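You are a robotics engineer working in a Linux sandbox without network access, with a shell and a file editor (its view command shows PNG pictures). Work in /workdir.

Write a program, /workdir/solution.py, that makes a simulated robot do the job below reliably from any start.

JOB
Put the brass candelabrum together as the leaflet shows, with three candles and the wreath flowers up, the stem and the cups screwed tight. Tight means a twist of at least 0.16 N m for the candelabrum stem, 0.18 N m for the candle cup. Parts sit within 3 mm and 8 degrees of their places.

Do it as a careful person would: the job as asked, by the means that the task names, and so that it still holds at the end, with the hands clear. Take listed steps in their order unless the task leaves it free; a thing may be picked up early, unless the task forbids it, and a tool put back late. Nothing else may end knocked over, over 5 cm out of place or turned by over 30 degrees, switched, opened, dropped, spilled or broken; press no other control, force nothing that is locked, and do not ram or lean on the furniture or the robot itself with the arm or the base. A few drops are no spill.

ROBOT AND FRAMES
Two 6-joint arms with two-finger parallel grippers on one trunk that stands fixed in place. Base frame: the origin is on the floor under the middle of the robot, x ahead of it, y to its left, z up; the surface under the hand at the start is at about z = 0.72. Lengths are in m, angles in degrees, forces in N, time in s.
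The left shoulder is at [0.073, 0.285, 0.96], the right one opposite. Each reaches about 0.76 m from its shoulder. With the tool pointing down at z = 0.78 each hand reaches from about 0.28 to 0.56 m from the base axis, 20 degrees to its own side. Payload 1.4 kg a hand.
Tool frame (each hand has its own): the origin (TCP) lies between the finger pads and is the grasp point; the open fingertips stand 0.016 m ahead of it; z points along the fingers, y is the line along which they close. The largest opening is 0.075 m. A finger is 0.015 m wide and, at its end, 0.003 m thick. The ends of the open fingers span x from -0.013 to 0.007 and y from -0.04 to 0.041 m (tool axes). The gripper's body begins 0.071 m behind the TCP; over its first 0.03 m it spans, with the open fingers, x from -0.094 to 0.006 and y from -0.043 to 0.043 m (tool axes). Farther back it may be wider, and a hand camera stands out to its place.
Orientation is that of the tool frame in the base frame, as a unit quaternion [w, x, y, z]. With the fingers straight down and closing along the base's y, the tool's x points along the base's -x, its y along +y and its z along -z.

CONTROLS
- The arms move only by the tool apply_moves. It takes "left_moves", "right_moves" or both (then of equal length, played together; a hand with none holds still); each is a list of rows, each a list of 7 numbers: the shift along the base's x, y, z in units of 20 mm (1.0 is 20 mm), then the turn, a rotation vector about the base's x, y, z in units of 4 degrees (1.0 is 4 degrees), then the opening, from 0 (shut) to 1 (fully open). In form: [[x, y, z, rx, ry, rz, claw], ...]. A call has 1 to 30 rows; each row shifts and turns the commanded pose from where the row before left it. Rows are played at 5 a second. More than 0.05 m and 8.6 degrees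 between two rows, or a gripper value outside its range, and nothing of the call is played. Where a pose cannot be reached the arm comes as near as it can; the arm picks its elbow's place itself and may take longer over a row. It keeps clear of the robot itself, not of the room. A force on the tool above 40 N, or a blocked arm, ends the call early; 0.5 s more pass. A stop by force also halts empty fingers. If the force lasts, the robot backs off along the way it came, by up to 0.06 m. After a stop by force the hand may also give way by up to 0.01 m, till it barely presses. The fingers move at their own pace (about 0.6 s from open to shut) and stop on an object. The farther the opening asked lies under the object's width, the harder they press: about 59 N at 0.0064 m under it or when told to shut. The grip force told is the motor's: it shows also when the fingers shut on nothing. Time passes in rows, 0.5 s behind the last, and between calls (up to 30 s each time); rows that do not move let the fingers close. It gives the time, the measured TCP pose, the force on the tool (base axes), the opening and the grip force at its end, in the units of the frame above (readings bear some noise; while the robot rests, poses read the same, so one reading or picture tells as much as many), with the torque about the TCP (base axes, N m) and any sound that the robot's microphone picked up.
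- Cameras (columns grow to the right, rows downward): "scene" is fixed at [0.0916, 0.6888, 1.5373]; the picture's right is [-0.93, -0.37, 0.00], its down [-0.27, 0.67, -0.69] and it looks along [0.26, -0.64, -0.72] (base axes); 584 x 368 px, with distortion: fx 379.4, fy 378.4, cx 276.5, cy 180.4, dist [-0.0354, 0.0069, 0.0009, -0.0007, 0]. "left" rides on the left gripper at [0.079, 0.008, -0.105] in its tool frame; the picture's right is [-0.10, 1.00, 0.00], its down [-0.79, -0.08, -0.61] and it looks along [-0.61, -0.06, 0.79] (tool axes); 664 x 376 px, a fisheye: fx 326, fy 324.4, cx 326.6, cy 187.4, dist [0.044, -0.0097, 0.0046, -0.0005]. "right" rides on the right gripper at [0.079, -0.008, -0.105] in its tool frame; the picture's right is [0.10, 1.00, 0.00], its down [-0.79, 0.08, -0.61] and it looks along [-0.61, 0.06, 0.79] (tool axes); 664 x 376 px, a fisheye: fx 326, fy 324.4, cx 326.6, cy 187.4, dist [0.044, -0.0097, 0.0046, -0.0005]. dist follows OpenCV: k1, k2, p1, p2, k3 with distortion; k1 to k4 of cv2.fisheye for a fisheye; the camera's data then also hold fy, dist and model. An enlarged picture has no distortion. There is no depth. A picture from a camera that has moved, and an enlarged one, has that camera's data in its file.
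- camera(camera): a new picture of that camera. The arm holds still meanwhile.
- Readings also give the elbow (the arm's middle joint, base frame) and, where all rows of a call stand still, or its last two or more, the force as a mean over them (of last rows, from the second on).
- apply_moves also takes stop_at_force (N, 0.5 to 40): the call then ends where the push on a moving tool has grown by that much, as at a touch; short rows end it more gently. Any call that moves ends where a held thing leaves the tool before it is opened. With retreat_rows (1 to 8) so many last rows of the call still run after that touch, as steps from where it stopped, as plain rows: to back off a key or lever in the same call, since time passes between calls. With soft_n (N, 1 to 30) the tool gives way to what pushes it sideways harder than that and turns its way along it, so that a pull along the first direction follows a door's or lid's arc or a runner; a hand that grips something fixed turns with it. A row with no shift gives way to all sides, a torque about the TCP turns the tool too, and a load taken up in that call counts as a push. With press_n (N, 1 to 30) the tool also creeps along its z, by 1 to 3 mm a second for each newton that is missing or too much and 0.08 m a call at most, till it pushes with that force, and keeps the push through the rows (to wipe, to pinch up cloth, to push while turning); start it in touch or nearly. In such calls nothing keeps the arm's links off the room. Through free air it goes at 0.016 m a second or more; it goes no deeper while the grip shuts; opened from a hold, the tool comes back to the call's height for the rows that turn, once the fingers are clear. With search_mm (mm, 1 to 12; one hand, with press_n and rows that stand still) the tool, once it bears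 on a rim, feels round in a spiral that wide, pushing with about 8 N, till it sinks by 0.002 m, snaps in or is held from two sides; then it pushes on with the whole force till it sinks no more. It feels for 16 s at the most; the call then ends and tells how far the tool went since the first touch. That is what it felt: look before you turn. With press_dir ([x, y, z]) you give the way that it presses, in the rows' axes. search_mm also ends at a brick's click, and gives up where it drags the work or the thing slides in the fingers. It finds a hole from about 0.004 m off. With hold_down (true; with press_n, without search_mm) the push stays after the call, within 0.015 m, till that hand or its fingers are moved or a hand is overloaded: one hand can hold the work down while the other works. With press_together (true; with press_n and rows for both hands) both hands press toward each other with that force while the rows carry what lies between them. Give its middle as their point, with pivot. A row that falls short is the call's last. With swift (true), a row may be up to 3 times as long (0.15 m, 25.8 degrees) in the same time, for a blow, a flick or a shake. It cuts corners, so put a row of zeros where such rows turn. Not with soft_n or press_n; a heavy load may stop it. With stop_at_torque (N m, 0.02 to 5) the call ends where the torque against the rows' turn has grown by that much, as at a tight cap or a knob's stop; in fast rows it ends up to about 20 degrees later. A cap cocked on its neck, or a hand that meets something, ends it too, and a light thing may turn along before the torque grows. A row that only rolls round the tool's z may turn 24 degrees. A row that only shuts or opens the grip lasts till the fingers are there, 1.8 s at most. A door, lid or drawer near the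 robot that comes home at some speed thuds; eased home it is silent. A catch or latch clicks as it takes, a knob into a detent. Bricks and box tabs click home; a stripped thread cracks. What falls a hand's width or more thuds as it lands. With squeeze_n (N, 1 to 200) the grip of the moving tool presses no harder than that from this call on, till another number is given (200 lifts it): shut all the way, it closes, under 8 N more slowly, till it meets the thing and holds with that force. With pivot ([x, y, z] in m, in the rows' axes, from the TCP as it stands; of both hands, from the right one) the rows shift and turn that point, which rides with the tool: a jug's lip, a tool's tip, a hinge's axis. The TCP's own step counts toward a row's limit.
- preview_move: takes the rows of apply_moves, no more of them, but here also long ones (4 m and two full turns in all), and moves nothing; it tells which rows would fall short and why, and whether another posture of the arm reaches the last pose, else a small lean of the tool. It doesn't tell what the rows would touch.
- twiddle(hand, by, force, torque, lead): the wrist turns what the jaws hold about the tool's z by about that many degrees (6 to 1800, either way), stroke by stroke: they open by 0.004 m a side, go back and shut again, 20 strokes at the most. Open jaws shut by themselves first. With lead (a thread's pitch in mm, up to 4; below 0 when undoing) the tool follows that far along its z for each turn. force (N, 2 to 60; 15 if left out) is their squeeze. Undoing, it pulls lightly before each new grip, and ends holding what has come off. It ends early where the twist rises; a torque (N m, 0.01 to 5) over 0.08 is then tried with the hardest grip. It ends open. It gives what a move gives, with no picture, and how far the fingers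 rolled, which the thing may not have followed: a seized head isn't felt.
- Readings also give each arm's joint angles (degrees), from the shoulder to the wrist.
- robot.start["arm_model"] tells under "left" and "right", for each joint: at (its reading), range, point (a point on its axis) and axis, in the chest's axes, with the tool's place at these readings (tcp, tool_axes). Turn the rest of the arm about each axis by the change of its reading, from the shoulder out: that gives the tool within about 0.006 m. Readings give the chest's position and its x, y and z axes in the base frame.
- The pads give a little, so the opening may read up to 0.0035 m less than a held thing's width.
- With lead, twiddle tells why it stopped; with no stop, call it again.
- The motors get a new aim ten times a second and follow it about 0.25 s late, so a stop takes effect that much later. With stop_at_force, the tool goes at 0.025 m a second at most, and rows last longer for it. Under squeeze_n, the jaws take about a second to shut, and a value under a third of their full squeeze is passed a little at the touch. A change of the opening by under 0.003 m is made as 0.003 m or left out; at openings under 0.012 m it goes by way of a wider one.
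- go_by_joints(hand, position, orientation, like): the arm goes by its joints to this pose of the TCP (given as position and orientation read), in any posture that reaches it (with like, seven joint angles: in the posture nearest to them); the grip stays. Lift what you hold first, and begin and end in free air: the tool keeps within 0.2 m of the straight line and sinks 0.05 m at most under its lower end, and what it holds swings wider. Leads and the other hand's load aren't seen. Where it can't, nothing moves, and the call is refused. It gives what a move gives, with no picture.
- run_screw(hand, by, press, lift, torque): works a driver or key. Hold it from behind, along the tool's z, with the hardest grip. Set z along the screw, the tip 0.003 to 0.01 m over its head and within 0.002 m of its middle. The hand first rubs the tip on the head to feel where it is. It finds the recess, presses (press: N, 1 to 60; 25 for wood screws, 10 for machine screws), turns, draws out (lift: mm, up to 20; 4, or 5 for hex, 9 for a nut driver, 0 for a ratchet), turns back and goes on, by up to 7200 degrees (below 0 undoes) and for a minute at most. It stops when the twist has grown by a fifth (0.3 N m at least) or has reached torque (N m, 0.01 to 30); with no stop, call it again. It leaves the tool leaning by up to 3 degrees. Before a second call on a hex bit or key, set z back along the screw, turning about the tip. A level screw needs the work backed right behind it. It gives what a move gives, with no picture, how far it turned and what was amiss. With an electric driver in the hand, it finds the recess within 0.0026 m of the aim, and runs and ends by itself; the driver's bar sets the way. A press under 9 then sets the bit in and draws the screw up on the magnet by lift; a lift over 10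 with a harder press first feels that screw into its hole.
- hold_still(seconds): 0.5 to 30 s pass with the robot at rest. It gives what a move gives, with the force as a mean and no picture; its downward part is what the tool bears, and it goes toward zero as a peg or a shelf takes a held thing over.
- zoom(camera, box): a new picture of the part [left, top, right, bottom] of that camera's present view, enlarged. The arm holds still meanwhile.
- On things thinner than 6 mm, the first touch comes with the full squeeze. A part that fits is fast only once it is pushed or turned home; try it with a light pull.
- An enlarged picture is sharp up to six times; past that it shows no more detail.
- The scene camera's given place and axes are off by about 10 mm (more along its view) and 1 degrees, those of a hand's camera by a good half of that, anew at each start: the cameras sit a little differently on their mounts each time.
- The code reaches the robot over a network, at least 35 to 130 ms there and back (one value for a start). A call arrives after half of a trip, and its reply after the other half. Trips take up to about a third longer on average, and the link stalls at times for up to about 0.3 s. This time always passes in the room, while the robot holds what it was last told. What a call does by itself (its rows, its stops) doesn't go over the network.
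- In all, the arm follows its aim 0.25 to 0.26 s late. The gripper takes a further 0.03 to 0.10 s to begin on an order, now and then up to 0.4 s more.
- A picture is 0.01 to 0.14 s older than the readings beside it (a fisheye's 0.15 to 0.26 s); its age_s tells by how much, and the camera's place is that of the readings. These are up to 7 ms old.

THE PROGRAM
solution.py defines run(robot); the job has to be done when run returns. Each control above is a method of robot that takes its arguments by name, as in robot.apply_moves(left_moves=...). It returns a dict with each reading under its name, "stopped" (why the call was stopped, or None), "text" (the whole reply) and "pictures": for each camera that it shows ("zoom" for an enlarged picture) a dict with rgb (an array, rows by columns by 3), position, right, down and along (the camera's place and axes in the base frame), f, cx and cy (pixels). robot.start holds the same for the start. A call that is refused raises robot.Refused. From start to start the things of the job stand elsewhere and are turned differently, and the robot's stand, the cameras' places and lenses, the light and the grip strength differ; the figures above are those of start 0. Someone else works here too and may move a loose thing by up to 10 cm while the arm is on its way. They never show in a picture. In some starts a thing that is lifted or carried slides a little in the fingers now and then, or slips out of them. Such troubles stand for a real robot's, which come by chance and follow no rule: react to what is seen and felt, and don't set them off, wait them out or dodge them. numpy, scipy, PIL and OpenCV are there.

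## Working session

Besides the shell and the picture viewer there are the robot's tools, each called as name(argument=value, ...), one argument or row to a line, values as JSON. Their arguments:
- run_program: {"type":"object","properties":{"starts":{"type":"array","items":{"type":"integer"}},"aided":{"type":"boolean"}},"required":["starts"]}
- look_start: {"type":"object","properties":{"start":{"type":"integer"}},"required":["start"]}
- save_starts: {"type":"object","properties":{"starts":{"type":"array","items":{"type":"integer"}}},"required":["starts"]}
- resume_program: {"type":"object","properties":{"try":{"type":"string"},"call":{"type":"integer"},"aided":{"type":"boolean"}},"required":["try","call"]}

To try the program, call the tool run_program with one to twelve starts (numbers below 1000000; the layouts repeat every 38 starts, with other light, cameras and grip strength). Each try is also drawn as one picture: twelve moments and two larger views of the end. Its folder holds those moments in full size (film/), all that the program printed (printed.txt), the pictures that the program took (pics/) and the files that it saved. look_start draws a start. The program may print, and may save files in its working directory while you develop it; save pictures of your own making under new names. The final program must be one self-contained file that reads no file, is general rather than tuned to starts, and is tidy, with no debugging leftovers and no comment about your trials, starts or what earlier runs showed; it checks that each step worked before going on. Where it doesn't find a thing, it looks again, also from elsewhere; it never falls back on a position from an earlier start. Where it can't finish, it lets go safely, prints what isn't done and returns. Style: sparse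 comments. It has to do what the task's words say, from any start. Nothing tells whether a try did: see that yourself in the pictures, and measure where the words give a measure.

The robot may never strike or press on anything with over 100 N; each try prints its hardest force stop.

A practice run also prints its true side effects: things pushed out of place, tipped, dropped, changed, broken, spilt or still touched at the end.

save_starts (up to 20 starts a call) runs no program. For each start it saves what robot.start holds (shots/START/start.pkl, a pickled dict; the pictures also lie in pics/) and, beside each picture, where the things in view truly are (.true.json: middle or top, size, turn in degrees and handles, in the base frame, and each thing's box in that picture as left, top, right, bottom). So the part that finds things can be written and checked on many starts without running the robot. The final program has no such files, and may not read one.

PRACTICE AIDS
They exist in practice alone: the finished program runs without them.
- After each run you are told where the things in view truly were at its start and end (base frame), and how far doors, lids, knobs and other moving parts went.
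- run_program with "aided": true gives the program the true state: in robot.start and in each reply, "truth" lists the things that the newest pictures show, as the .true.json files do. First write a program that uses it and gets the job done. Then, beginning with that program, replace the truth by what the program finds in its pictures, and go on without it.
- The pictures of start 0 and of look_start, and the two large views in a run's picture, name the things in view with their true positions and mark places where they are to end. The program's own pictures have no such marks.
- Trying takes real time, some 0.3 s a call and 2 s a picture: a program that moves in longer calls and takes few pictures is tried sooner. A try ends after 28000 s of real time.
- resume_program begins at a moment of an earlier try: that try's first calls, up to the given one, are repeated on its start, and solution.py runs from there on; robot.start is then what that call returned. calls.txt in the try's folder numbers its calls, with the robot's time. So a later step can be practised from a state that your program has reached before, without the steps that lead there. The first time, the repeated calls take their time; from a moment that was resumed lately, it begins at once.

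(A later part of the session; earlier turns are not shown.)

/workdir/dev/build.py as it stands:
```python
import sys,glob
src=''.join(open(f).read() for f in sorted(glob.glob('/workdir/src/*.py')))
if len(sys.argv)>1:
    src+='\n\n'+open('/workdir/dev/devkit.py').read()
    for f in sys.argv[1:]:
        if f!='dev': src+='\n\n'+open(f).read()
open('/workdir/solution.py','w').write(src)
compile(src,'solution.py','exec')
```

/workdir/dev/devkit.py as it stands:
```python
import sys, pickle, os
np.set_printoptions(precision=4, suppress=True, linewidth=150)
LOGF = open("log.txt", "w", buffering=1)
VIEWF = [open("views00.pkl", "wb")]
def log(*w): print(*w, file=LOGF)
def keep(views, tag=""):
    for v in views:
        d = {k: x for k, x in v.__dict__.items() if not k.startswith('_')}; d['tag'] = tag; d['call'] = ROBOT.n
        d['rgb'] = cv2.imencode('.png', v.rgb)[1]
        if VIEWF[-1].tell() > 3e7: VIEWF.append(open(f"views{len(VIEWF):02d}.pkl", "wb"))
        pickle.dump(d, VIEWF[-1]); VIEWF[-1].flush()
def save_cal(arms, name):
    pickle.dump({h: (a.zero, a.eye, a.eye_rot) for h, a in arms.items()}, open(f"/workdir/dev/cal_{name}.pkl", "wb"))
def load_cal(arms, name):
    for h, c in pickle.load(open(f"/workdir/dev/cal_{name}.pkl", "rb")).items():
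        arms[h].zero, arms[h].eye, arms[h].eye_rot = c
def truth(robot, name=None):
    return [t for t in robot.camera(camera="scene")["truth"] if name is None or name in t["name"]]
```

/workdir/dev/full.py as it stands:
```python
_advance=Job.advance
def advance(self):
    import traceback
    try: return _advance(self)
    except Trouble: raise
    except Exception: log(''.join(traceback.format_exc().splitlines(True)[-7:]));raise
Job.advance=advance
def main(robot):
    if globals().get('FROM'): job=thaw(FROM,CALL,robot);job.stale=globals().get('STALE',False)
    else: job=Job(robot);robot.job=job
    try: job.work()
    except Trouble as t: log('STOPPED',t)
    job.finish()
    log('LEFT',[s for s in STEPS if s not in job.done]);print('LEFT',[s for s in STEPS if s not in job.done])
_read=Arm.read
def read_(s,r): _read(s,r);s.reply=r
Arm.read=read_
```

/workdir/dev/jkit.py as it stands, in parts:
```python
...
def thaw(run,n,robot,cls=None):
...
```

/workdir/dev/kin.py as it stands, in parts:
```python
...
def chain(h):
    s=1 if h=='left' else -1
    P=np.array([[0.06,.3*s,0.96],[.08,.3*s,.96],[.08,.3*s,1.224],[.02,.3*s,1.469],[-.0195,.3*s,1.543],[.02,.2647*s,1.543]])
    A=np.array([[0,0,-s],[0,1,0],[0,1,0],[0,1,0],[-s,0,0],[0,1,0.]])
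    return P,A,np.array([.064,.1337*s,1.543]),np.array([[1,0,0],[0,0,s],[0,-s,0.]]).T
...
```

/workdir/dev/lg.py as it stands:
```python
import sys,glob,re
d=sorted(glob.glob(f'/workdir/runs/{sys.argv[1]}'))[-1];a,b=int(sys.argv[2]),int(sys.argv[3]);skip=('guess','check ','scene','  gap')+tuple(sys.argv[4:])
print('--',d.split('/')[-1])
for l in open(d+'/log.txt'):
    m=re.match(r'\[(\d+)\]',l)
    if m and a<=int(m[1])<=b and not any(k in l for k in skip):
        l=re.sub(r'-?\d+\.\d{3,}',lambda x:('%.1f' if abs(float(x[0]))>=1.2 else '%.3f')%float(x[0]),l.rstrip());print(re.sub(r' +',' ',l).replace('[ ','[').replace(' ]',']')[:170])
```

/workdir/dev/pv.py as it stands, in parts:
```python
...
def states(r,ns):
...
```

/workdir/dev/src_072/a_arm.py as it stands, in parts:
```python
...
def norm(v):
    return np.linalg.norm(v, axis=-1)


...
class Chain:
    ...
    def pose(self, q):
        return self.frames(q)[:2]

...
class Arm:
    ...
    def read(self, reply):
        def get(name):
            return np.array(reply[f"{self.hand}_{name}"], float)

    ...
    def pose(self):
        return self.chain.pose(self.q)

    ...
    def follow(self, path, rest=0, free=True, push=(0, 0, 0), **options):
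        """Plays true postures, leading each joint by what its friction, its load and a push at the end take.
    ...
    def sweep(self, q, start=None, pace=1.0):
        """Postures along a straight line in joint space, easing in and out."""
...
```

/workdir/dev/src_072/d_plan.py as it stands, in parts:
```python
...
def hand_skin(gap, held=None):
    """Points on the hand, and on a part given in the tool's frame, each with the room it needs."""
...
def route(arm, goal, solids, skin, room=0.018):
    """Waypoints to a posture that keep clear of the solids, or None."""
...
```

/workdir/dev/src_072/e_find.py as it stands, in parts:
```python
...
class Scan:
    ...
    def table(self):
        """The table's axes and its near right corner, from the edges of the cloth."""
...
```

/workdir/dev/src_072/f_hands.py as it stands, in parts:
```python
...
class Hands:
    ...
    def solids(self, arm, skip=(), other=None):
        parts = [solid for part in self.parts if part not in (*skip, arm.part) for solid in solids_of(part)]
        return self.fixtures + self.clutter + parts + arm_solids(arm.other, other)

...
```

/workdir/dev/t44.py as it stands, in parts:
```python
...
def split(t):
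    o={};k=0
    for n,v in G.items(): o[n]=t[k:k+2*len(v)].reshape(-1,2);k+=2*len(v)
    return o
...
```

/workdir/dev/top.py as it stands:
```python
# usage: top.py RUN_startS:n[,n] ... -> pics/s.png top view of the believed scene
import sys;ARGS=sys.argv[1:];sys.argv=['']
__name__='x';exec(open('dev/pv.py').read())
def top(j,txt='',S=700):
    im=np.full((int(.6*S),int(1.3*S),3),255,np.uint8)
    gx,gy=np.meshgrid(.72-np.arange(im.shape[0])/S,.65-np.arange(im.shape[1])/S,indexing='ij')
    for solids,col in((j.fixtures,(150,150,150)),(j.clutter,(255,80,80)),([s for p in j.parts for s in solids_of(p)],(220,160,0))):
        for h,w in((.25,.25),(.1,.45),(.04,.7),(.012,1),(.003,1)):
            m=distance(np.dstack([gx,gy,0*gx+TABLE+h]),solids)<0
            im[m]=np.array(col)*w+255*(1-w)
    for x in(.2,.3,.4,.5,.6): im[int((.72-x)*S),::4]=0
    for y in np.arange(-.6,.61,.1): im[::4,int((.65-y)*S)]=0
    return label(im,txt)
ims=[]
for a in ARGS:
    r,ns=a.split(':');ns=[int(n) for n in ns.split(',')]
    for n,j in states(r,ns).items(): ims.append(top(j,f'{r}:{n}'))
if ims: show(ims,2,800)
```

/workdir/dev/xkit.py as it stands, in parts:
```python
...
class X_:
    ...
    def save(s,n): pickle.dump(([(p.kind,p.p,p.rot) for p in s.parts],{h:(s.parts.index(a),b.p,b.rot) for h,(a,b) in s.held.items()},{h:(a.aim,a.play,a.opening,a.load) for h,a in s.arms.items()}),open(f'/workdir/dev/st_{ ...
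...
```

```bash
cd /workdir && cat > /tmp/a.py <<'EOF'
import sys;sys.argv=[''];exec(open('dev/top.py').read())
S=states('077_start2017',[68,69]);j=S[68];r=j.arms[1];goal=S[69].arms[1].q
stops=route(r,goal,j.solids(r),hand_skin(r.gap));path=np.vstack([r.sweep(b,a) for a,b in zip([r.q,*stops],stops)])
cups=[p for p in j.parts if p.kind=='cup']
for q in path:
    p,rot=r.chain.pose(q);pts=p+hand_skin(r.gap)[:,:3]@rot.T
    print(np.round(p,3),[round(norm(pts-c.middle).min()*1e3) for c in cups])
print(j.table.p)
EOF
timeout 200 python3 /tmp/a.py; for r in 077_start2017 074_start2005; do grep "\] scene" runs/$r/log.txt | grep -o "('cup', [^)]*)" | tr '\n' ' '; echo; done; grep -B3 "guess cup" runs/077_start2017/log.txt | grep "^\[174\]" | cut -c1-150 | tail -14
```

```text
[ 0.398 -0.294  0.811] [70, 87, 171]
[ 0.406 -0.286  0.814] [74, 82, 178]
[ 0.414 -0.278  0.818] [80, 78, 185]
[ 0.419 -0.273  0.821] [85, 76, 190]
[ 0.42 -0.27  0.82] [87, 70, 192]
[ 0.421 -0.266  0.819] [90, 65, 194]
[ 0.423 -0.262  0.818] [91, 62, 197]
[ 0.424 -0.258  0.817] [92, 56, 200]
[ 0.425 -0.253  0.816] [91, 52, 204]
[ 0.426 -0.247  0.814] [89, 50, 209]
[ 0.428 -0.24   0.812] [88, 52, 215]
[ 0.429 -0.232  0.81 ] [91, 59, 222]
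[ 0.431 -0.223  0.807] [98, 66, 231]
[ 0.432 -0.212  0.804] [109, 75, 241]
[ 0.434 -0.2    0.801] [123, 72, 253]
[ 0.436 -0.187  0.799] [130, 63, 266]
[ 0.438 -0.173  0.796] [130, 52, 279]
[ 0.44  -0.158  0.794] [129, 43, 292]
[ 0.442 -0.142  0.792] [129, 42, 306]
[ 0.444 -0.127  0.792] [132, 45, 321]
[ 0.446 -0.112  0.791] [137, 53, 330]
[ 0.448 -0.097  0.792] [145, 65, 338]
[ 0.45  -0.084  0.792] [153, 75, 347]
[ 0.451 -0.072  0.794] [162, 84, 355]
[ 0.453 -0.06   0.795] [168, 92, 364]
[ 0.454 -0.05   0.797] [171, 101, 372]
[ 0.456 -0.041  0.799] [174, 109, 381]
[ 0.457 -0.032  0.801] [177, 117, 389]
[ 0.458 -0.023  0.803] [178, 126, 397]
[ 0.221 -0.497  0.72 ]
('cup', [0.302, -0.148, 0.735], 90) ('cup', [0.417, -0.146, 0.734], 90) ('cup', [0.43, -0.461, 0.734], 90) ('cup', [0.336, -0.118, 0.735], 90) ('cup', [0.43, -0.461, 0.734], 90) ('cup', [0.352, 0.655, 0.74], 89) ('cup', [0.381, 0.016, 0.859], 0) ('cup', [0.419, -0.063, 0.835], 1) ('cup', [0.355, 0.65, 0.738], 0) ('cup', [0.381, 0.016, 0.859], 0) ('cup', [0.419, -0.063, 0.835], 0) ('cup', [0.381, 0.017, 0.859], 0) ('cup', [0.42, -0.063, 0.835], 0) ('cup', [0.381, 0.017, 0.859], 1) ('cup', [0.419, -0.063, 0.834], 0) ('cup', [0.352, 0.658, 0.735], 90) 
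('cup', [0.417, -0.265, 0.734], 90) ('cup', [0.463, -0.164, 0.734], 90) ('cup', [0.274, -0.167, 0.735], 90) ('cup', [0.463, -0.165, 0.734], 90) ('cup', [0.417, -0.266, 0.735], 90) ('cup', [0.317, 0.089, 0.835], 1) ('cup', [0.36, 0.012, 0.858], 1) ('cup', [0.364, 0.624, 0.738], 0) ('cup', [0.317, 0.09, 0.834], 1) ('cup', [0.36, 0.012, 0.858], 1) ('cup', [0.317, 0.089, 0.835], 1) ('cup', [0.359, 0.012, 0.859], 1) ('cup', [0.363, 0.69, 0.734], 90) ('cup', [0.316, 0.089, 0.835], 0) ('cup', [0.359, 0.012, 0.859], 0) 
```

```bash
cd /workdir && python3 dev/lg.py 077_start2012 700 880 measure watch | cut -c1-150 | head -70
```

```text
-- 077_start2012
[700] tighten True 3.2 0.028 [0.05 0.14 0.] [0.5 -0.6 -0.2] [0.4 1.1 0.3]
[702] == done ('cup', 1)
[702] plan cup -1 [np.float64(1.79)] right (array([0.368, 0.005, 0.820]), array([0., 0., 1.]))
[707] poses [0.92] [(array([0.35, -0.94, -0.]), np.float64(0.737))]
[707] refine cup 1 0.92 [0.220 3.2 2.9] [0.35 -0.94 -0.]
[708] pick cup right [0.534 1.7 -1.3] tilt 70.0 [-0.022 -0. 0.011]
[721] sits pan [-0.549 0.830 0.075] 0.6
[725] peck [0. 0.] [1.2 0.4 -0.9] [-6.9 1.6 4.3]
[730] peck [0.4 0.1] [1.1 0.5 -0.9] [-4.4 0.1 3.4]
[735] peck [0.7 0.2] [-0.4 0.1 -0.8] [-2.4 -0.4 2.6]
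[740] peck [0.6 0.3] [-0.1 0.1 -1.] [-3.4 -0.1 3.8]
[745] peck [0.6 0.3] [0.7 0.3 -0.9] [-3.3 -1.3 3.9]
[750] peck [0.7 0.3] [1. 0.1 -0.9] [-2.9 -1.6 4.5]
[756] sits pan [-0.511 0.808 -0.053] 1.2
[760] peck [0.9 0.4] [1.2 0.1 -0.7] [-2.7 0.6 2.7]
[765] peck [1.2 0.4] [0.5 1.3 -0.4] [1.1 -1.1 3.5]
[770] peck [1.3 0.6] [1.6 0.5 -0.5] [-1.2 -0.4 3.]
[775] peck [1.6 0.7] [0.6 0.4 -0.6] [-4. 0.4 3.1]
[780] peck [1.7 0.8] [1. 0. -0.8] [0.6 -1.8 2.5]
[785] peck [1.9 0.8] [0.6 0.1 -0.9] [-0.4 0.1 3.3]
[791] sits pan [-0.701 0.305 0.036] 1.1
[795] peck [2. 0.8] [-0.8 -0.1 -0.3] [-4.6 -0.8 3.4]
[800] peck [1.9 0.8] [-0.3 -0.4 -0.7] [-2.8 -0.5 2.8]
[805] peck [1.8 0.7] [1.1 0.3 -1.] [2.8 -2.3 1.6]
[810] peck [2. 0.8] [-1.4 -0.8 -0.1] [-1.7 -0.3 3.5]
[815] peck [1.7 0.6] [-1. -0.3 -0.] [-7.5 -0.2 4.1]
[820] peck [1.5 0.6] [0.1 -0. -0.3] [-2.4 -1.4 3.2]
[827] sits pan [-0.212 0.608 0.119] 0.7
[831] peck [1.6 0.6] [-0.3 -0.3 -0.3] [-2.2 -1.4 2.8]
[836] peck [1.5 0.5] [1. 0.2 -0.6] [0.4 -1.2 2.7]
[841] peck [1.7 0.6] [0.7 0.5 -0.6] [-0.9 -1.1 3.6]
[846] peck [1.8 0.7] [0.4 -0.1 -0.6] [-3.2 0.1 3.7]
[851] peck [1.9 0.6] [-0.3 -0.1 -0.4] [1.9 -0.8 2.6]
[856] peck [1.8 0.6] [0.9 0. -0.6] [-0.3 -1.3 2.6]
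[867] !! setback ('cup', -1) the cup does not go on
```

```bash
cd /workdir && cat > /tmp/r.py <<'EOF'
FROM='077_start2017';CALL=68
def main(robot):
    goal=thaw(FROM,69,None).arms[1].q
    job=thaw(FROM,CALL,robot);r=job.arms[1];cups=[p for p in job.parts if p.kind=='cup']
    stops=route(r,goal,job.solids(r),hand_skin(r.gap));path=np.vstack([r.sweep(b,a) for a,b in zip([r.q,*stops],stops)])
    for q in path[:24]:
        r.follow(q);pts=r.p+hand_skin(r.gap)[:,:3]@r.rot.T
        print(r.reply['time'],np.round(r.p,3),[round(norm(pts-c.middle).min()*1e3) for c in cups[:2]],[t['centre'] for t in r.reply.get('truth',[]) if t['name']=='candle cup' and t['centre'][1]>-.4],'thud' in r.reply['text'])
EOF
python3 dev/build.py dev/jkit.py dev/full.py /tmp/r.py
```

```text
(no output)
```

resume_program(
  try="077_start2017",
  call=68,
  aided=true,
)

```text
start 2017: the program ran to its end; ended at 164 s after 24 calls; force stops 0; side effects: candle cup2 on the floor; picture: runs/078_start2017/film.png
truly, at the start (base frame, m): candelabrum foot middle [0.461, -0.03, 0.738], turned 102.0 degrees; box wreath middle [0.381, 0.2, 0.73], turned 115.0 degrees; cross arm middle [0.406, 0.358, 0.771], turned 1.0 degrees; drip pan middle [0.275, -0.039, 0.726], turned -60.0 degrees; table candle middle [0.535, -0.236, 0.783], turned -88.0 degrees; drip pan middle [0.404, -0.334, 0.726], turned 104.0 degrees; table candle middle [0.537, -0.311, 0.783], turned -88.0 degrees; drip pan middle [0.567, -0.471, 0.726], turned 43.0 degrees; table candle middle [0.539, -0.386, 0.783], turned -88.0 degrees; candelabrum stem middle [0.581, 0.016, 0.734], turned -74.0 degrees; candle cup middle [0.42, -0.152, 0.734], turned -18.0 degrees; candle cup middle [0.428,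 -0.467, 0.734], turned -113.0 degrees; candle cup middle [0.306, -0.152, 0.734], turned -158.0 degrees; drip pan board middle [0.359, -0.303, 0.731], turned -124.0 degrees; candle block middle [0.537, -0.311, 0.733], turned -88.0 degrees; branch stand middle [0.406, 0.358, 0.759], turned -89.0 degrees
truly, at the end (base frame, m): candelabrum foot middle [0.461, -0.03, 0.738], turned 102.0 degrees; box wreath middle [0.381, 0.2, 0.73], turned 115.0 degrees; cross arm middle [0.406, 0.358, 0.771], turned 1.0 degrees; drip pan middle [0.275, -0.039, 0.726], turned -60.0 degrees; table candle middle [0.535, -0.236, 0.783], turned -88.0 degrees; drip pan middle [0.404, -0.334, 0.726], turned 104.0 degrees; table candle middle [0.537, -0.311, 0.783], turned -88.0 degrees; drip pan middle [0.567, -0.471, 0.726], turned 43.0 degrees; table candle middle [0.539, -0.386, 0.783], turned -88.0 degrees; candelabrum stem middle [0.581, 0.016, 0.734], turned -74.0 degrees; candle cup middle [0.34, -0.123, 0.735], turned 64.0 degrees; candle cup middle [0.428, -0.467, 0.734], turned -113.0 degrees; candle cup middle [0.149, -0.274, 0.015], turned 122.0 degrees; drip pan board middle [0.359, -0.303, 0.731], turned -124.0 degrees; candle block middle [0.537, -0.311, 0.733], turned -88.0 degrees; grooved post middle [0.37, 0.52, 0.784], turned 0.0 degrees
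145.9 [ 0.399 -0.295  0.812] [71, 87] [[0.42, -0.152, 0.734], [0.306, -0.152, 0.734]] False
146.8 [ 0.409 -0.287  0.817] [77, 83] [[0.42, -0.152, 0.734], [0.306, -0.152, 0.734]] False
147.6 [ 0.416 -0.278  0.82 ] [83, 78] [[0.42, -0.152, 0.734], [0.306, -0.152, 0.734]] False
148.6 [ 0.419 -0.274  0.82 ] [84, 76] [[0.42, -0.152, 0.734], [0.306, -0.152, 0.734]] False
149.3 [ 0.421 -0.269  0.821] [87, 70] [[0.42, -0.152, 0.734], [0.306, -0.152, 0.734]] False
150.1 [ 0.422 -0.266  0.819] [90, 65] [[0.42, -0.152, 0.734], [0.306, -0.152, 0.734]] False
150.8 [ 0.423 -0.263  0.817] [90, 61] [[0.42, -0.152, 0.734], [0.306, -0.152, 0.734]] False
151.6 [ 0.424 -0.258  0.817] [92, 56] [[0.42, -0.152, 0.734], [0.306, -0.152, 0.734]] False
152.3 [ 0.424 -0.253  0.814] [89, 50] [[0.42, -0.152, 0.734], [0.306, -0.152, 0.734]] False
153.1 [ 0.427 -0.247  0.814] [89, 50] [[0.42, -0.152, 0.734], [0.306, -0.152, 0.734]] False
153.8 [ 0.428 -0.239  0.812] [87, 52] [[0.42, -0.152, 0.734], [0.306, -0.152, 0.734]] False
154.6 [ 0.429 -0.233  0.808] [89, 57] [[0.42, -0.152, 0.734], [0.306, -0.152, 0.734]] False
155.3 [ 0.431 -0.223  0.805] [97, 64] [[0.42, -0.152, 0.734], [0.306, -0.152, 0.734]] False
156.1 [ 0.433 -0.212  0.804] [109, 74] [[0.42, -0.152, 0.734], [0.306, -0.152, 0.734]] False
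157.0 [ 0.434 -0.201  0.802] [123, 72] [[0.42, -0.152, 0.734], [0.306, -0.152, 0.734]] False
157.8 [ 0.436 -0.186  0.8  ] [131, 64] [[0.42, -0.152, 0.734], [0.306, -0.152, 0.734]] False
158.6 [ 0.436 -0.172  0.795] [128, 50] [[0.391, -0.166, 0.735], [0.306, -0.152, 0.734]] False
159.3 [ 0.437 -0.157  0.793] [126, 42] [[0.327, -0.151, 0.735], [0.276, -0.122, 0.735]] False
160.1 [ 0.444 -0.141  0.792] [130, 42] [[0.338, -0.128, 0.735], [0.219, -0.075, 0.734]] False
160.9 [ 0.442 -0.126  0.791] [130, 44] [[0.34, -0.123, 0.735], [0.142, -0.221, 0.028]] True
161.7 [ 0.447 -0.111  0.793] [139, 56] [[0.34, -0.123, 0.735], [0.151, -0.273, 0.015]] False
162.4 [ 0.45  -0.096  0.793] [147, 68] [[0.34, -0.123, 0.735], [0.149, -0.274, 0.015]] False
163.2 [ 0.45  -0.084  0.792] [153, 75] [[0.34, -0.123, 0.735], [0.149, -0.274, 0.015]] False
163.9 [ 0.451 -0.072  0.792] [160, 82] [[0.34, -0.123, 0.735], [0.149, -0.274, 0.015]] False
```

```bash
cd /workdir && cp dev/solution_072.py solution.py && python3 -c "import ast;ast.parse(open('solution.py').read())" && wc -l solution.py && md5sum solution.py dev/solution_072.py && grep -n "open(\|pickle\|imwrite\|truth\|np.load\|np.save" solution.py; sed -n 1,60p solution.py
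```

```text
2359 solution.py
5daeeff7035f2ac993237517b9675387  solution.py
5daeeff7035f2ac993237517b9675387  dev/solution_072.py
"""Assembles the brass candelabrum: stem, wreath, cross arm, drip pans, cups, candles."""
import collections
import contextlib
import itertools

import cv2
import numpy as np
from scipy import linalg, ndimage, optimize, sparse
from scipy.spatial import ConvexHull
from scipy.spatial.transform import Rotation

TABLE = 0.72
X, Y, Z = np.eye(3)
MM = 0.001
DEG = np.pi / 180


class Trouble(Exception):
    """A step did not work."""


class Lost(Trouble):
    """A part is not where it was thought to be."""


def unit(v):
    v = np.asarray(v, float)
    return v / (np.linalg.norm(v, axis=-1, keepdims=True) + 1e-12)


def norm(v):
    return np.linalg.norm(v, axis=-1)


def skew(v):
    m = np.zeros(np.shape(v) + (3,))
    m[..., 2, 1], m[..., 0, 2], m[..., 1, 0] = np.moveaxis(v, -1, 0)
    return m - np.swapaxes(m, -1, -2)


def turn(v):
    v = np.asarray(v, float)
    a = norm(v)[..., None, None] + 1e-12
    k = skew(v) / a
    return np.eye(3) + np.sin(a) * k + (1 - np.cos(a)) * (k @ k)


def turn_of(m):
    return Rotation.from_matrix(m).as_rotvec()


def angle(a, b):
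    return np.arccos(np.clip((unit(a) * unit(b)).sum(-1), -1, 1))


def swing(a, b):
    """The shortest turn that takes direction a to b."""
    return turn(unit(np.cross(a, b)) * angle(a, b)[..., None])
```

run_program(
  starts=[1030,1031,1032,1033,1034,1035],
)

```text
start 1030: the program ran to its end; ended at 1741 s after 787 calls; force stops 0; side effects: none; picture: runs/079_start1030/film.png
truly, at the start (base frame, m): candelabrum foot middle [0.446, 0.209, 0.738], turned -5.0 degrees; box wreath middle [0.27, 0.301, 0.73], turned -139.0 degrees; cross arm middle [0.363, 0.497, 0.771], turned -8.0 degrees; drip pan middle [0.278, -0.124, 0.731], turned 62.0 degrees; table candle middle [0.473, -0.021, 0.783], turned -92.0 degrees; drip pan middle [0.404, -0.362, 0.726], turned 140.0 degrees; table candle middle [0.47, -0.096, 0.783], turned -92.0 degrees; drip pan middle [0.29, -0.349, 0.726], turned 112.0 degrees; table candle middle [0.468, -0.171, 0.783], turned -92.0 degrees; candelabrum stem middle [0.303, 0.134, 0.734], turned -140.0 degrees; candle cup middle [0.389, -0.242, 0.734], turned -175.0 degrees; candle cup middle [0.251, 0.022, 0.734], turned 42.0 degrees; candle cup middle [0.24, -0.28, 0.734], turned 166.0 degrees; drip pan board middle [0.31, -0.195, 0.731], turned -90.0 degrees; candle block middle [0.47, -0.096, 0.733], turned -92.0 degrees; rattle leaflet middle [0.671, -0.16, 0.853], turned 90.0 degrees
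truly, at the end (base frame, m): candelabrum foot middle [0.351, 0.012, 0.738], turned -25.0 degrees; box wreath middle [0.35, 0.013, 0.736], turned -131.0 degrees; cross arm middle [0.351, 0.012, 0.806], turned -89.0 degrees; drip pan middle [0.352, 0.012, 0.843], turned 158.0 degrees; table candle middle [0.351, 0.012, 0.912], turned -91.0 degrees; drip pan middle [0.35, 0.1, 0.819], turned -166.0 degrees; table candle middle [0.35, 0.1, 0.888], turned -65.0 degrees; drip pan middle [0.353, -0.076, 0.819], turned 103.0 degrees; table candle middle [0.352, -0.076, 0.887], turned -71.0 degrees; candelabrum stem middle [0.351, 0.012, 0.796], turned 110.0 degrees; candle cup middle [0.353, -0.076, 0.834], turned 75.0 degrees; candle cup middle [0.351, 0.012, 0.858], turned 110.0 degrees; candle cup middle [0.35, 0.1, 0.834], turned -150.0 degrees; fork middle [0.146, -0.551, 0.766], turned 0.0 degrees; branch stand middle [0.36, 0.497, 0.759], turned -98.0 degrees; grooved post middle [0.32, 0.62, 0.784], turned 0.0 degrees
The candelabrum is put together.

start 1031: the program ran to its end; ended at 1699 s after 746 calls; force stops 0; side effects: none; picture: runs/079_start1031/film.png
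truly, at the start (base frame, m): candelabrum foot middle [0.482, -0.05, 0.738], turned 172.0 degrees; box wreath middle [0.327, 0.111, 0.73], turned -93.0 degrees; cross arm middle [0.439, 0.273, 0.771], turned -38.0 degrees; drip pan middle [0.292, -0.453, 0.726], turned -4.0 degrees; table candle middle [0.489, -0.231, 0.783], turned -90.0 degrees; drip pan middle [0.379, -0.291, 0.726], turned 104.0 degrees; table candle middle [0.489, -0.306, 0.783], turned -90.0 degrees; drip pan middle [0.295, -0.134, 0.726], turned -88.0 degrees; table candle middle [0.489, -0.381, 0.783], turned -90.0 degrees; candelabrum stem middle [0.483, 0.11, 0.734], turned -2.0 degrees; candle cup middle [0.536, -0.46, 0.734], turned -110.0 degrees; candle cup middle [0.303, -0.053, 0.734], turned 118.0 degrees; candle cup middle [0.42, -0.433, 0.734], turned -13.0 degrees; drip pan board middle [0.31, -0.295, 0.731], turned -90.0 degrees; candle block middle [0.489, -0.306, 0.733], turned -90.0 degrees; branch stand middle [0.439, 0.273, 0.759], turned -128.0 degrees
truly, at the end (base frame, m): candelabrum foot middle [0.389, -0.021, 0.738], turned 172.0 degrees; box wreath middle [0.389, -0.021, 0.736], turned -48.0 degrees; cross arm middle [0.389, -0.021, 0.806], turned -63.0 degrees; drip pan middle [0.389, -0.021, 0.843], turned 96.0 degrees; table candle middle [0.348, 0.057, 0.888], turned -55.0 degrees; drip pan middle [0.43, -0.099, 0.819], turned 138.0 degrees; table candle middle [0.429, -0.099, 0.887], turned -60.0 degrees; drip pan middle [0.349, 0.058, 0.819], turned -29.0 degrees; table candle middle [0.389, -0.021, 0.912], turned -36.0 degrees; candelabrum stem middle [0.389, -0.021, 0.796], turned -73.0 degrees; candle cup middle [0.429, -0.099, 0.834], turned -170.0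 degrees; candle cup middle [0.389, -0.021, 0.858], turned 131.0 degrees; grooved post middle [0.32, 0.52, 0.784], turned 0.0 degrees; grooved post middle [0.32, 0.58, 0.784], turned 90.0 degrees; drip pan board middle [0.31, -0.295, 0.731], turned -90.0 degrees; side pane middle [0.422, 0.538, 0.775], turned -90.0 degrees
The candelabrum is put together.

start 1032: the program ran to its end; ended at 1708 s after 780 calls; force stops 0; side effects: none; picture: runs/079_start1032/film.png
truly, at the start (base frame, m): candelabrum foot middle [0.472, 0.049, 0.738], turned 177.0 degrees; box wreath middle [0.449, 0.269, 0.73], turned 89.0 degrees; cross arm middle [0.432, 0.526, 0.771], turned 11.0 degrees; drip pan middle [0.372, -0.178, 0.734], turned -14.0 degrees; table candle middle [0.462, -0.127, 0.783], turned -76.0 degrees; drip pan middle [0.349, 0.027, 0.726], turned 165.0 degrees; table candle middle [0.48, -0.2, 0.783], turned -76.0 degrees; drip pan middle [0.354, -0.286, 0.726], turned 47.0 degrees; table candle middle [0.498, -0.273, 0.783], turned -76.0 degrees; candelabrum stem middle [0.49, 0.414, 0.734], turned -25.0 degrees; candle cup middle [0.366, 0.157, 0.734], turned -65.0 degrees; candle cup middle [0.272, -0.273, 0.734], turned -110.0 degrees; candle cup middle [0.532, -0.051, 0.734], turned 14.0 degrees; drip pan board middle [0.348, -0.144, 0.731], turned -89.0 degrees; candle block middle [0.48, -0.2, 0.733], turned -76.0 degrees; candelabrum leaflet middle [0.7, 0.35, 0.853], turned -79.0 degrees
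truly, at the end (base frame, m): candelabrum foot middle [0.446, 0.007, 0.738], turned 178.0 degrees; box wreath middle [0.444, 0.006, 0.736], turned 33.0 degrees; cross arm middle [0.446, 0.008, 0.806], turned -104.0 degrees; drip pan middle [0.446, 0.008, 0.843], turned 17.0 degrees; table candle middle [0.446, 0.007, 0.911], turned -147.0 degrees; drip pan middle [0.467, 0.093, 0.819], turned -155.0 degrees; table candle middle [0.424, -0.078, 0.888], turned -56.0 degrees; drip pan middle [0.425, -0.077, 0.819], turned 137.0 degrees; table candle middle [0.467, 0.093, 0.888], turned -26.0 degrees; candelabrum stem middle [0.446, 0.007, 0.796], turned 81.0 degrees; candle cup middle [0.424, -0.078, 0.834], turned -153.0 degrees; candle cup middle [0.467, 0.093, 0.834], turned 49.0 degrees; candle cup middle [0.446, 0.007, 0.858], turned 138.0 degrees; fork middle [0.196, -0.501, 0.766], turned 0.0 degrees; branch stand middle [0.431, 0.526, 0.759], turned -79.0 degrees; soup plate middle [0.238, -0.698, 0.784], turned -109.0 degrees
The candelabrum is put together.

start 1033: the program ran to its end; ended at 1462 s after 694 calls; force stops 0; side effects: none; picture: runs/079_start1033/film.png
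truly, at the start (base frame, m): candelabrum foot middle [0.561, 0.128, 0.738], turned 176.0 degrees; box wreath middle [0.369, 0.155, 0.73], turned 96.0 degrees; cross arm middle [0.466, 0.492, 0.771], turned -19.0 degrees; drip pan middle [0.343, -0.201, 0.726], turned -75.0 degrees; table candle middle [0.585, -0.14, 0.783], turned -90.0 degrees; drip pan middle [0.373, 0.028, 0.726], turned -54.0 degrees; table candle middle [0.585, -0.215, 0.783], turned -90.0 degrees; drip pan middle [0.517, -0.142, 0.726], turned 3.0 degrees; table candle middle [0.585, -0.29, 0.783], turned -90.0 degrees; candelabrum stem middle [0.548, 0.296, 0.734], turned 155.0 degrees; candle cup middle [0.606, -0.371, 0.734], turned -110.0 degrees; candle cup middle [0.529, -0.227, 0.734], turned 103.0 degrees; candle cup middle [0.34, -0.325, 0.734], turned 114.0 degrees; fork middle [0.246, -0.551, 0.766], turned 0.0 degrees; soup plate middle [0.288, -0.748, 0.784], turned -109.0 degrees; glass charger plate middle [0.29, -0.75, 0.77], turned -50.0 degrees
truly, at the end (base frame, m): candelabrum foot middle [0.462, -0.007, 0.738], turned 165.0 degrees; box wreath middle [0.464, -0.007, 0.736], turned 130.0 degrees; cross arm middle [0.462, -0.008, 0.806], turned -94.0 degrees; drip pan middle [0.456, -0.095, 0.819], turned -115.0 degrees; table candle middle [0.468, 0.08, 0.888], turned -59.0 degrees; drip pan middle [0.462, -0.008, 0.843], turned -54.0 degrees; table candle middle [0.462, -0.007, 0.912], turned -61.0 degrees; drip pan middle [0.469, 0.08, 0.819], turned -76.0 degrees; table candle middle [0.456, -0.095, 0.888], turned -59.0 degrees; candelabrum stem middle [0.462, -0.007, 0.796], turned 69.0 degrees; candle cup middle [0.468, 0.08, 0.834], turned 179.0 degrees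; candle cup middle [0.456, -0.095, 0.834], turned 131.0 degrees; candle cup middle [0.462, -0.007, 0.858], turned 158.0 degrees; fork middle [0.246, -0.551, 0.766], turned 0.0 degrees; branch stand middle [0.463, 0.49, 0.759], turned -109.0 degrees; grooved post middle [0.42, 0.62, 0.784], turned 0.0 degrees
The candelabrum is put together.

start 1034: the program ran to its end; ended at 1574 s after 663 calls; force stops 0; side effects: none; picture: runs/079_start1034/film.png
truly, at the start (base frame, m): candelabrum foot middle [0.33, -0.024, 0.738], turned -77.0 degrees; box wreath middle [0.344, 0.234, 0.73], turned 128.0 degrees; cross arm middle [0.462, 0.414, 0.771], turned 10.0 degrees; drip pan middle [0.284, -0.148, 0.726], turned 169.0 degrees; table candle middle [0.495, -0.18, 0.783], turned -87.0 degrees; drip pan middle [0.411, -0.271, 0.728], turned 8.0 degrees; table candle middle [0.499, -0.255, 0.783], turned -87.0 degrees; drip pan middle [0.456, -0.413, 0.726], turned -121.0 degrees; table candle middle [0.503, -0.33, 0.783], turned -87.0 degrees; candelabrum stem middle [0.504, 0.297, 0.734], turned -44.0 degrees; candle cup middle [0.445, 0.06, 0.734], turned -81.0 degrees; candle cup middle [0.511, -0.075, 0.734], turned -119.0 degrees; candle cup middle [0.448, -0.009, 0.734], turned -172.0 degrees; drip pan board middle [0.365, -0.261, 0.731], turned -91.0 degrees; candle block middle [0.499, -0.255, 0.733], turned -87.0 degrees
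truly, at the end (base frame, m): candelabrum foot middle [0.33, -0.023, 0.738], turned -77.0 degrees; box wreath middle [0.33, -0.023, 0.736], turned -169.0 degrees; cross arm middle [0.33, -0.023, 0.806], turned -81.0 degrees; drip pan middle [0.329, -0.023, 0.843], turned -72.0 degrees; table candle middle [0.316, 0.064, 0.888], turned -46.0 degrees; drip pan middle [0.317, 0.064, 0.819], turned 69.0 degrees; table candle middle [0.343, -0.11, 0.888], turned -57.0 degrees; drip pan middle [0.343, -0.109, 0.819], turned -84.0 degrees; table candle middle [0.33, -0.023, 0.912], turned -32.0 degrees; candelabrum stem middle [0.33, -0.023, 0.796], turned 67.0 degrees; candle cup middle [0.343, -0.11, 0.834], turned 28.0 degrees; candle cup middle [0.316, 0.064, 0.834], turned 74.0 degrees; candle cup middle [0.33, -0.023, 0.858], turned 70.0 degrees; grooved post middle [0.37, 0.57, 0.784], turned 0.0 degrees; fork middle [0.195, -0.601, 0.766], turned 0.0 degrees; drip pan board middle [0.365, -0.261, 0.731], turned -91.0 degrees
The candelabrum is put together.

start 1035: the program ran to its end; ended at 1650 s after 765 calls; force stops 0; side effects: none; picture: runs/079_start1035/film.png
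truly, at the start (base frame, m): candelabrum foot middle [0.424, -0.037, 0.738], turned -155.0 degrees; box wreath middle [0.259, 0.118, 0.73], turned 83.0 degrees; cross arm middle [0.452, 0.234, 0.771], turned -39.0 degrees; drip pan middle [0.379, -0.198, 0.726], turned 30.0 degrees; table candle middle [0.502, -0.194, 0.783], turned -104.0 degrees; drip pan middle [0.252, -0.453, 0.726], turned 108.0 degrees; table candle middle [0.485, -0.267, 0.783], turned -104.0 degrees; drip pan middle [0.231, -0.135, 0.726], turned -86.0 degrees; table candle middle [0.467, -0.34, 0.783], turned -104.0 degrees; candelabrum stem middle [0.244, -0.03, 0.734], turned 105.0 degrees; candle cup middle [0.439, -0.415, 0.734], turned -118.0 degrees; candle cup middle [0.295, -0.135, 0.734], turned 70.0 degrees; candle cup middle [0.227, -0.347, 0.734], turned 80.0 degrees; drip pan board middle [0.325, -0.309, 0.731], turned -91.0 degrees; candle block middle [0.485, -0.267, 0.733], turned -104.0 degrees; folded daffodil napkin middle [0.574, -0.653, 0.837], turned 92.0 degrees
truly, at the end (base frame, m): candelabrum foot middle [0.364, -0.021, 0.738], turned -165.0 degrees; box wreath middle [0.365, -0.021, 0.736], turned 122.0 degrees; cross arm middle [0.363, -0.02, 0.806], turned -75.0 degrees; drip pan middle [0.387, -0.106, 0.819], turned 136.0 degrees; table candle middle [0.34, 0.064, 0.887], turned -63.0 degrees; drip pan middle [0.34, 0.064, 0.819], turned 114.0 degrees; table candle middle [0.364, -0.021, 0.912], turned -64.0 degrees; drip pan middle [0.363, -0.021, 0.843], turned -62.0 degrees; table candle middle [0.386, -0.106, 0.888], turned -76.0 degrees; candelabrum stem middle [0.364, -0.021, 0.796], turned 39.0 degrees; candle cup middle [0.386, -0.105, 0.834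], turned 138.0 degrees; candle cup middle [0.364, -0.021, 0.858], turned 131.0 degrees; candle cup middle [0.34, 0.065, 0.834], turned -119.0 degrees; grooved post middle [0.32, 0.52, 0.784], turned 0.0 degrees; drip pan board middle [0.325, -0.309, 0.731], turned -91.0 degrees; grooved post middle [0.32, 0.58, 0.784], turned 90.0 degrees
The candelabrum is put together.
```

```bash
cd /workdir && ls runs/079_start1030 runs/079_start1030/film && python3 -c "
from PIL import Image
im=Image.open('runs/079_start1030/film.png');print(im.size)
import glob
for f in sorted(glob.glob('runs/079_start1030/film/*.png')): print(f, Image.open(f).size)
"; for s in 1030 1031 1032 1033 1034 1035; do echo $s; cat runs/079_start$s/printed.txt | cut -c1-200 | head -5; done
```

```text
runs/079_start1030:
calls.txt
film
film.png
pics
printed.txt
solution.py

runs/079_start1030/film:
00_0s.png
01_41s.png
02_94s.png
03_172s.png
04_276s.png
05_395s.png
06_610s.png
07_848s.png
08_1056s.png
09_1238s.png
10_1523s.png
11_1741s.png
(1280, 1000)
runs/079_start1030/film/00_0s.png (640, 400)
runs/079_start1030/film/01_41s.png (640, 400)
runs/079_start1030/film/02_94s.png (640, 400)
runs/079_start1030/film/03_172s.png (640, 400)
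runs/079_start1030/film/04_276s.png (640, 400)
runs/079_start1030/film/05_395s.png (640, 400)
runs/079_start1030/film/06_610s.png (640, 400)
runs/079_start1030/film/07_848s.png (640, 400)
runs/079_start1030/film/08_1056s.png (640, 400)
runs/079_start1030/film/09_1238s.png (640, 400)
runs/079_start1030/film/10_1523s.png (640, 400)
runs/079_start1030/film/11_1741s.png (640, 400)
1030
The candelabrum is put together.
1031
The candelabrum is put together.
1032
The candelabrum is put together.
1033
The candelabrum is put together.
1034
The candelabrum is put together.
1035
The candelabrum is put together.
```

View /workdir/runs/079_start1031/film.png

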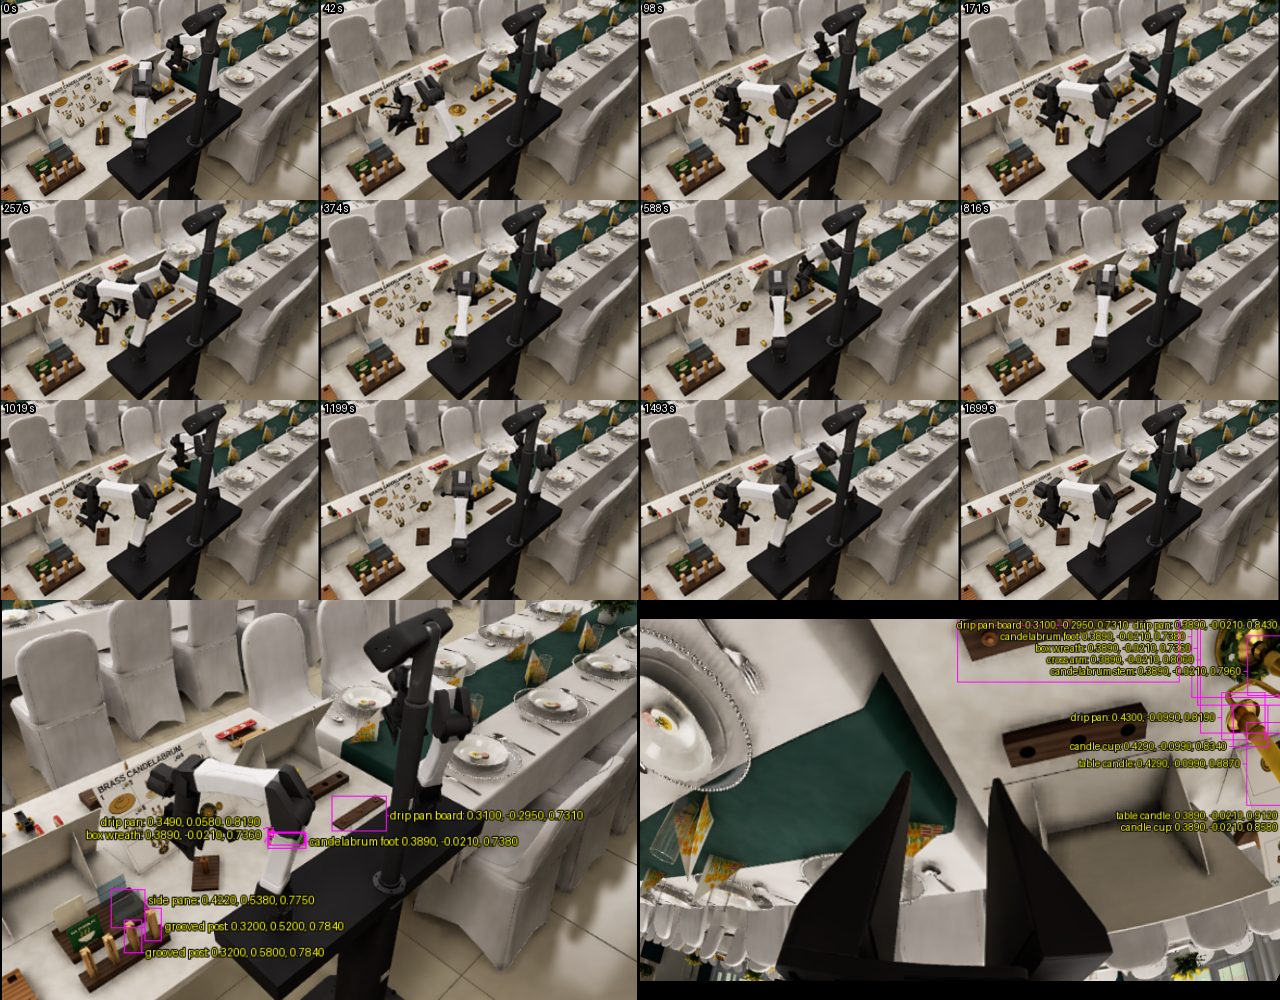

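```bash
cd /workdir && for s in 1030 1031; do ls runs/079_start$s/pics | grep png | tail -8; done; tail -12 runs/079_start1031/calls.txt | cut -c1-220; cat dev/t58.py | head -40
```

```text
832_zoom.png
833_zoom.png
835_zoom.png
836_zoom.png
838_zoom.png
839_zoom.png
841_zoom.png
842_zoom.png
787_zoom.png
790_zoom.png
792_zoom.png
793_zoom.png
795_zoom.png
796_zoom.png
798_zoom.png
799_zoom.png
735 1683.8 s apply_moves
736 1684.0 s zoom
737 1684.1 s zoom
738 1687.5 s apply_moves
739 1687.6 s zoom
740 1687.8 s zoom
741 1689.0 s apply_moves
742 1690.1 s apply_moves
743 1693.3 s apply_moves
744 1694.4 s apply_moves
745 1695.4 s apply_moves
746 1699.3 s apply_moves
# total true turn of each screwed part (1080 = hard stop), and what it lost by the end
import sys;ARGS=sys.argv[1:];sys.argv=['']
__name__='x';exec(open('dev/pv.py').read())
import re
for r in sorted(os.path.basename(d) for d in glob.glob('runs/'+ARGS[0]+'*')):
    L=open(rundir(r)+'/log.txt').read();out=r
    N=int(re.findall(r'\[(\d+)\] LEFT',L)[0]);E=states(r,range(N-25,N))
    def rel(j,kind,stud):
        a=max(j.arms,key=lambda a:a.reply['time']);T=a.reply['truth'];p=j.place_of(kind,stud)
        g=lambda name,far:min([t for t in T if name in t['name'] and norm((np.array(t['centre'])-p)[:2])<far],key=lambda t:norm(np.array(t['centre'])-p),default={'yaw':np.nan})['yaw']
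        return g(kind,.04)-g('foot' if kind=='stem' else 'cross' if stud else 'stem',.2)
    for m in re.finditer(r"\[(\d+)\] screw (\w+) (-?\d)(?s:.*?)\[(\d+)\] (== done|!!)",L):
        kind,stud=m[2],int(m[3]);S=states(r,range(int(m[1]),int(m[4])+1))
        ys=np.array([rel(S[n],kind,stud) for n in range(int(m[1]),int(m[4])+1)]);ys=ys[np.isfinite(ys)]
        end=np.array([rel(j,kind,stud) for j in E.values()]);end=end[np.isfinite(end)]
        out+=f" {kind}{stud}:{((-np.diff(ys)+90)%360-90).sum():.0f}{(ys[-1]-np.r_[np.nan,end][-1]+180)%360-180:+.0f}"
    print(out,flush=True)
```

```bash
cd /workdir && python3 -c "
from PIL import Image, ImageDraw
import glob
W=260
S=[1030,1031,1032,1033,1034,1035]
out=Image.new('RGB',(W*6,W*4))
for i,s in enumerate(S):
    fs=sorted(glob.glob(f'runs/079_start{s}/pics/*.png'),key=lambda f:int(f.split('/')[-1].split('_')[0]))[-4:]
    for k,f in enumerate(fs):
        im=Image.open(f).convert('RGB');im.thumbnail((W,W));ImageDraw.Draw(im).text((2,2),f'{s} '+f.split('/')[-1],fill='red');out.paste(im,(i*W,k*W))
out.save('/tmp/end079.png')
"
```

```text
(no output)
```

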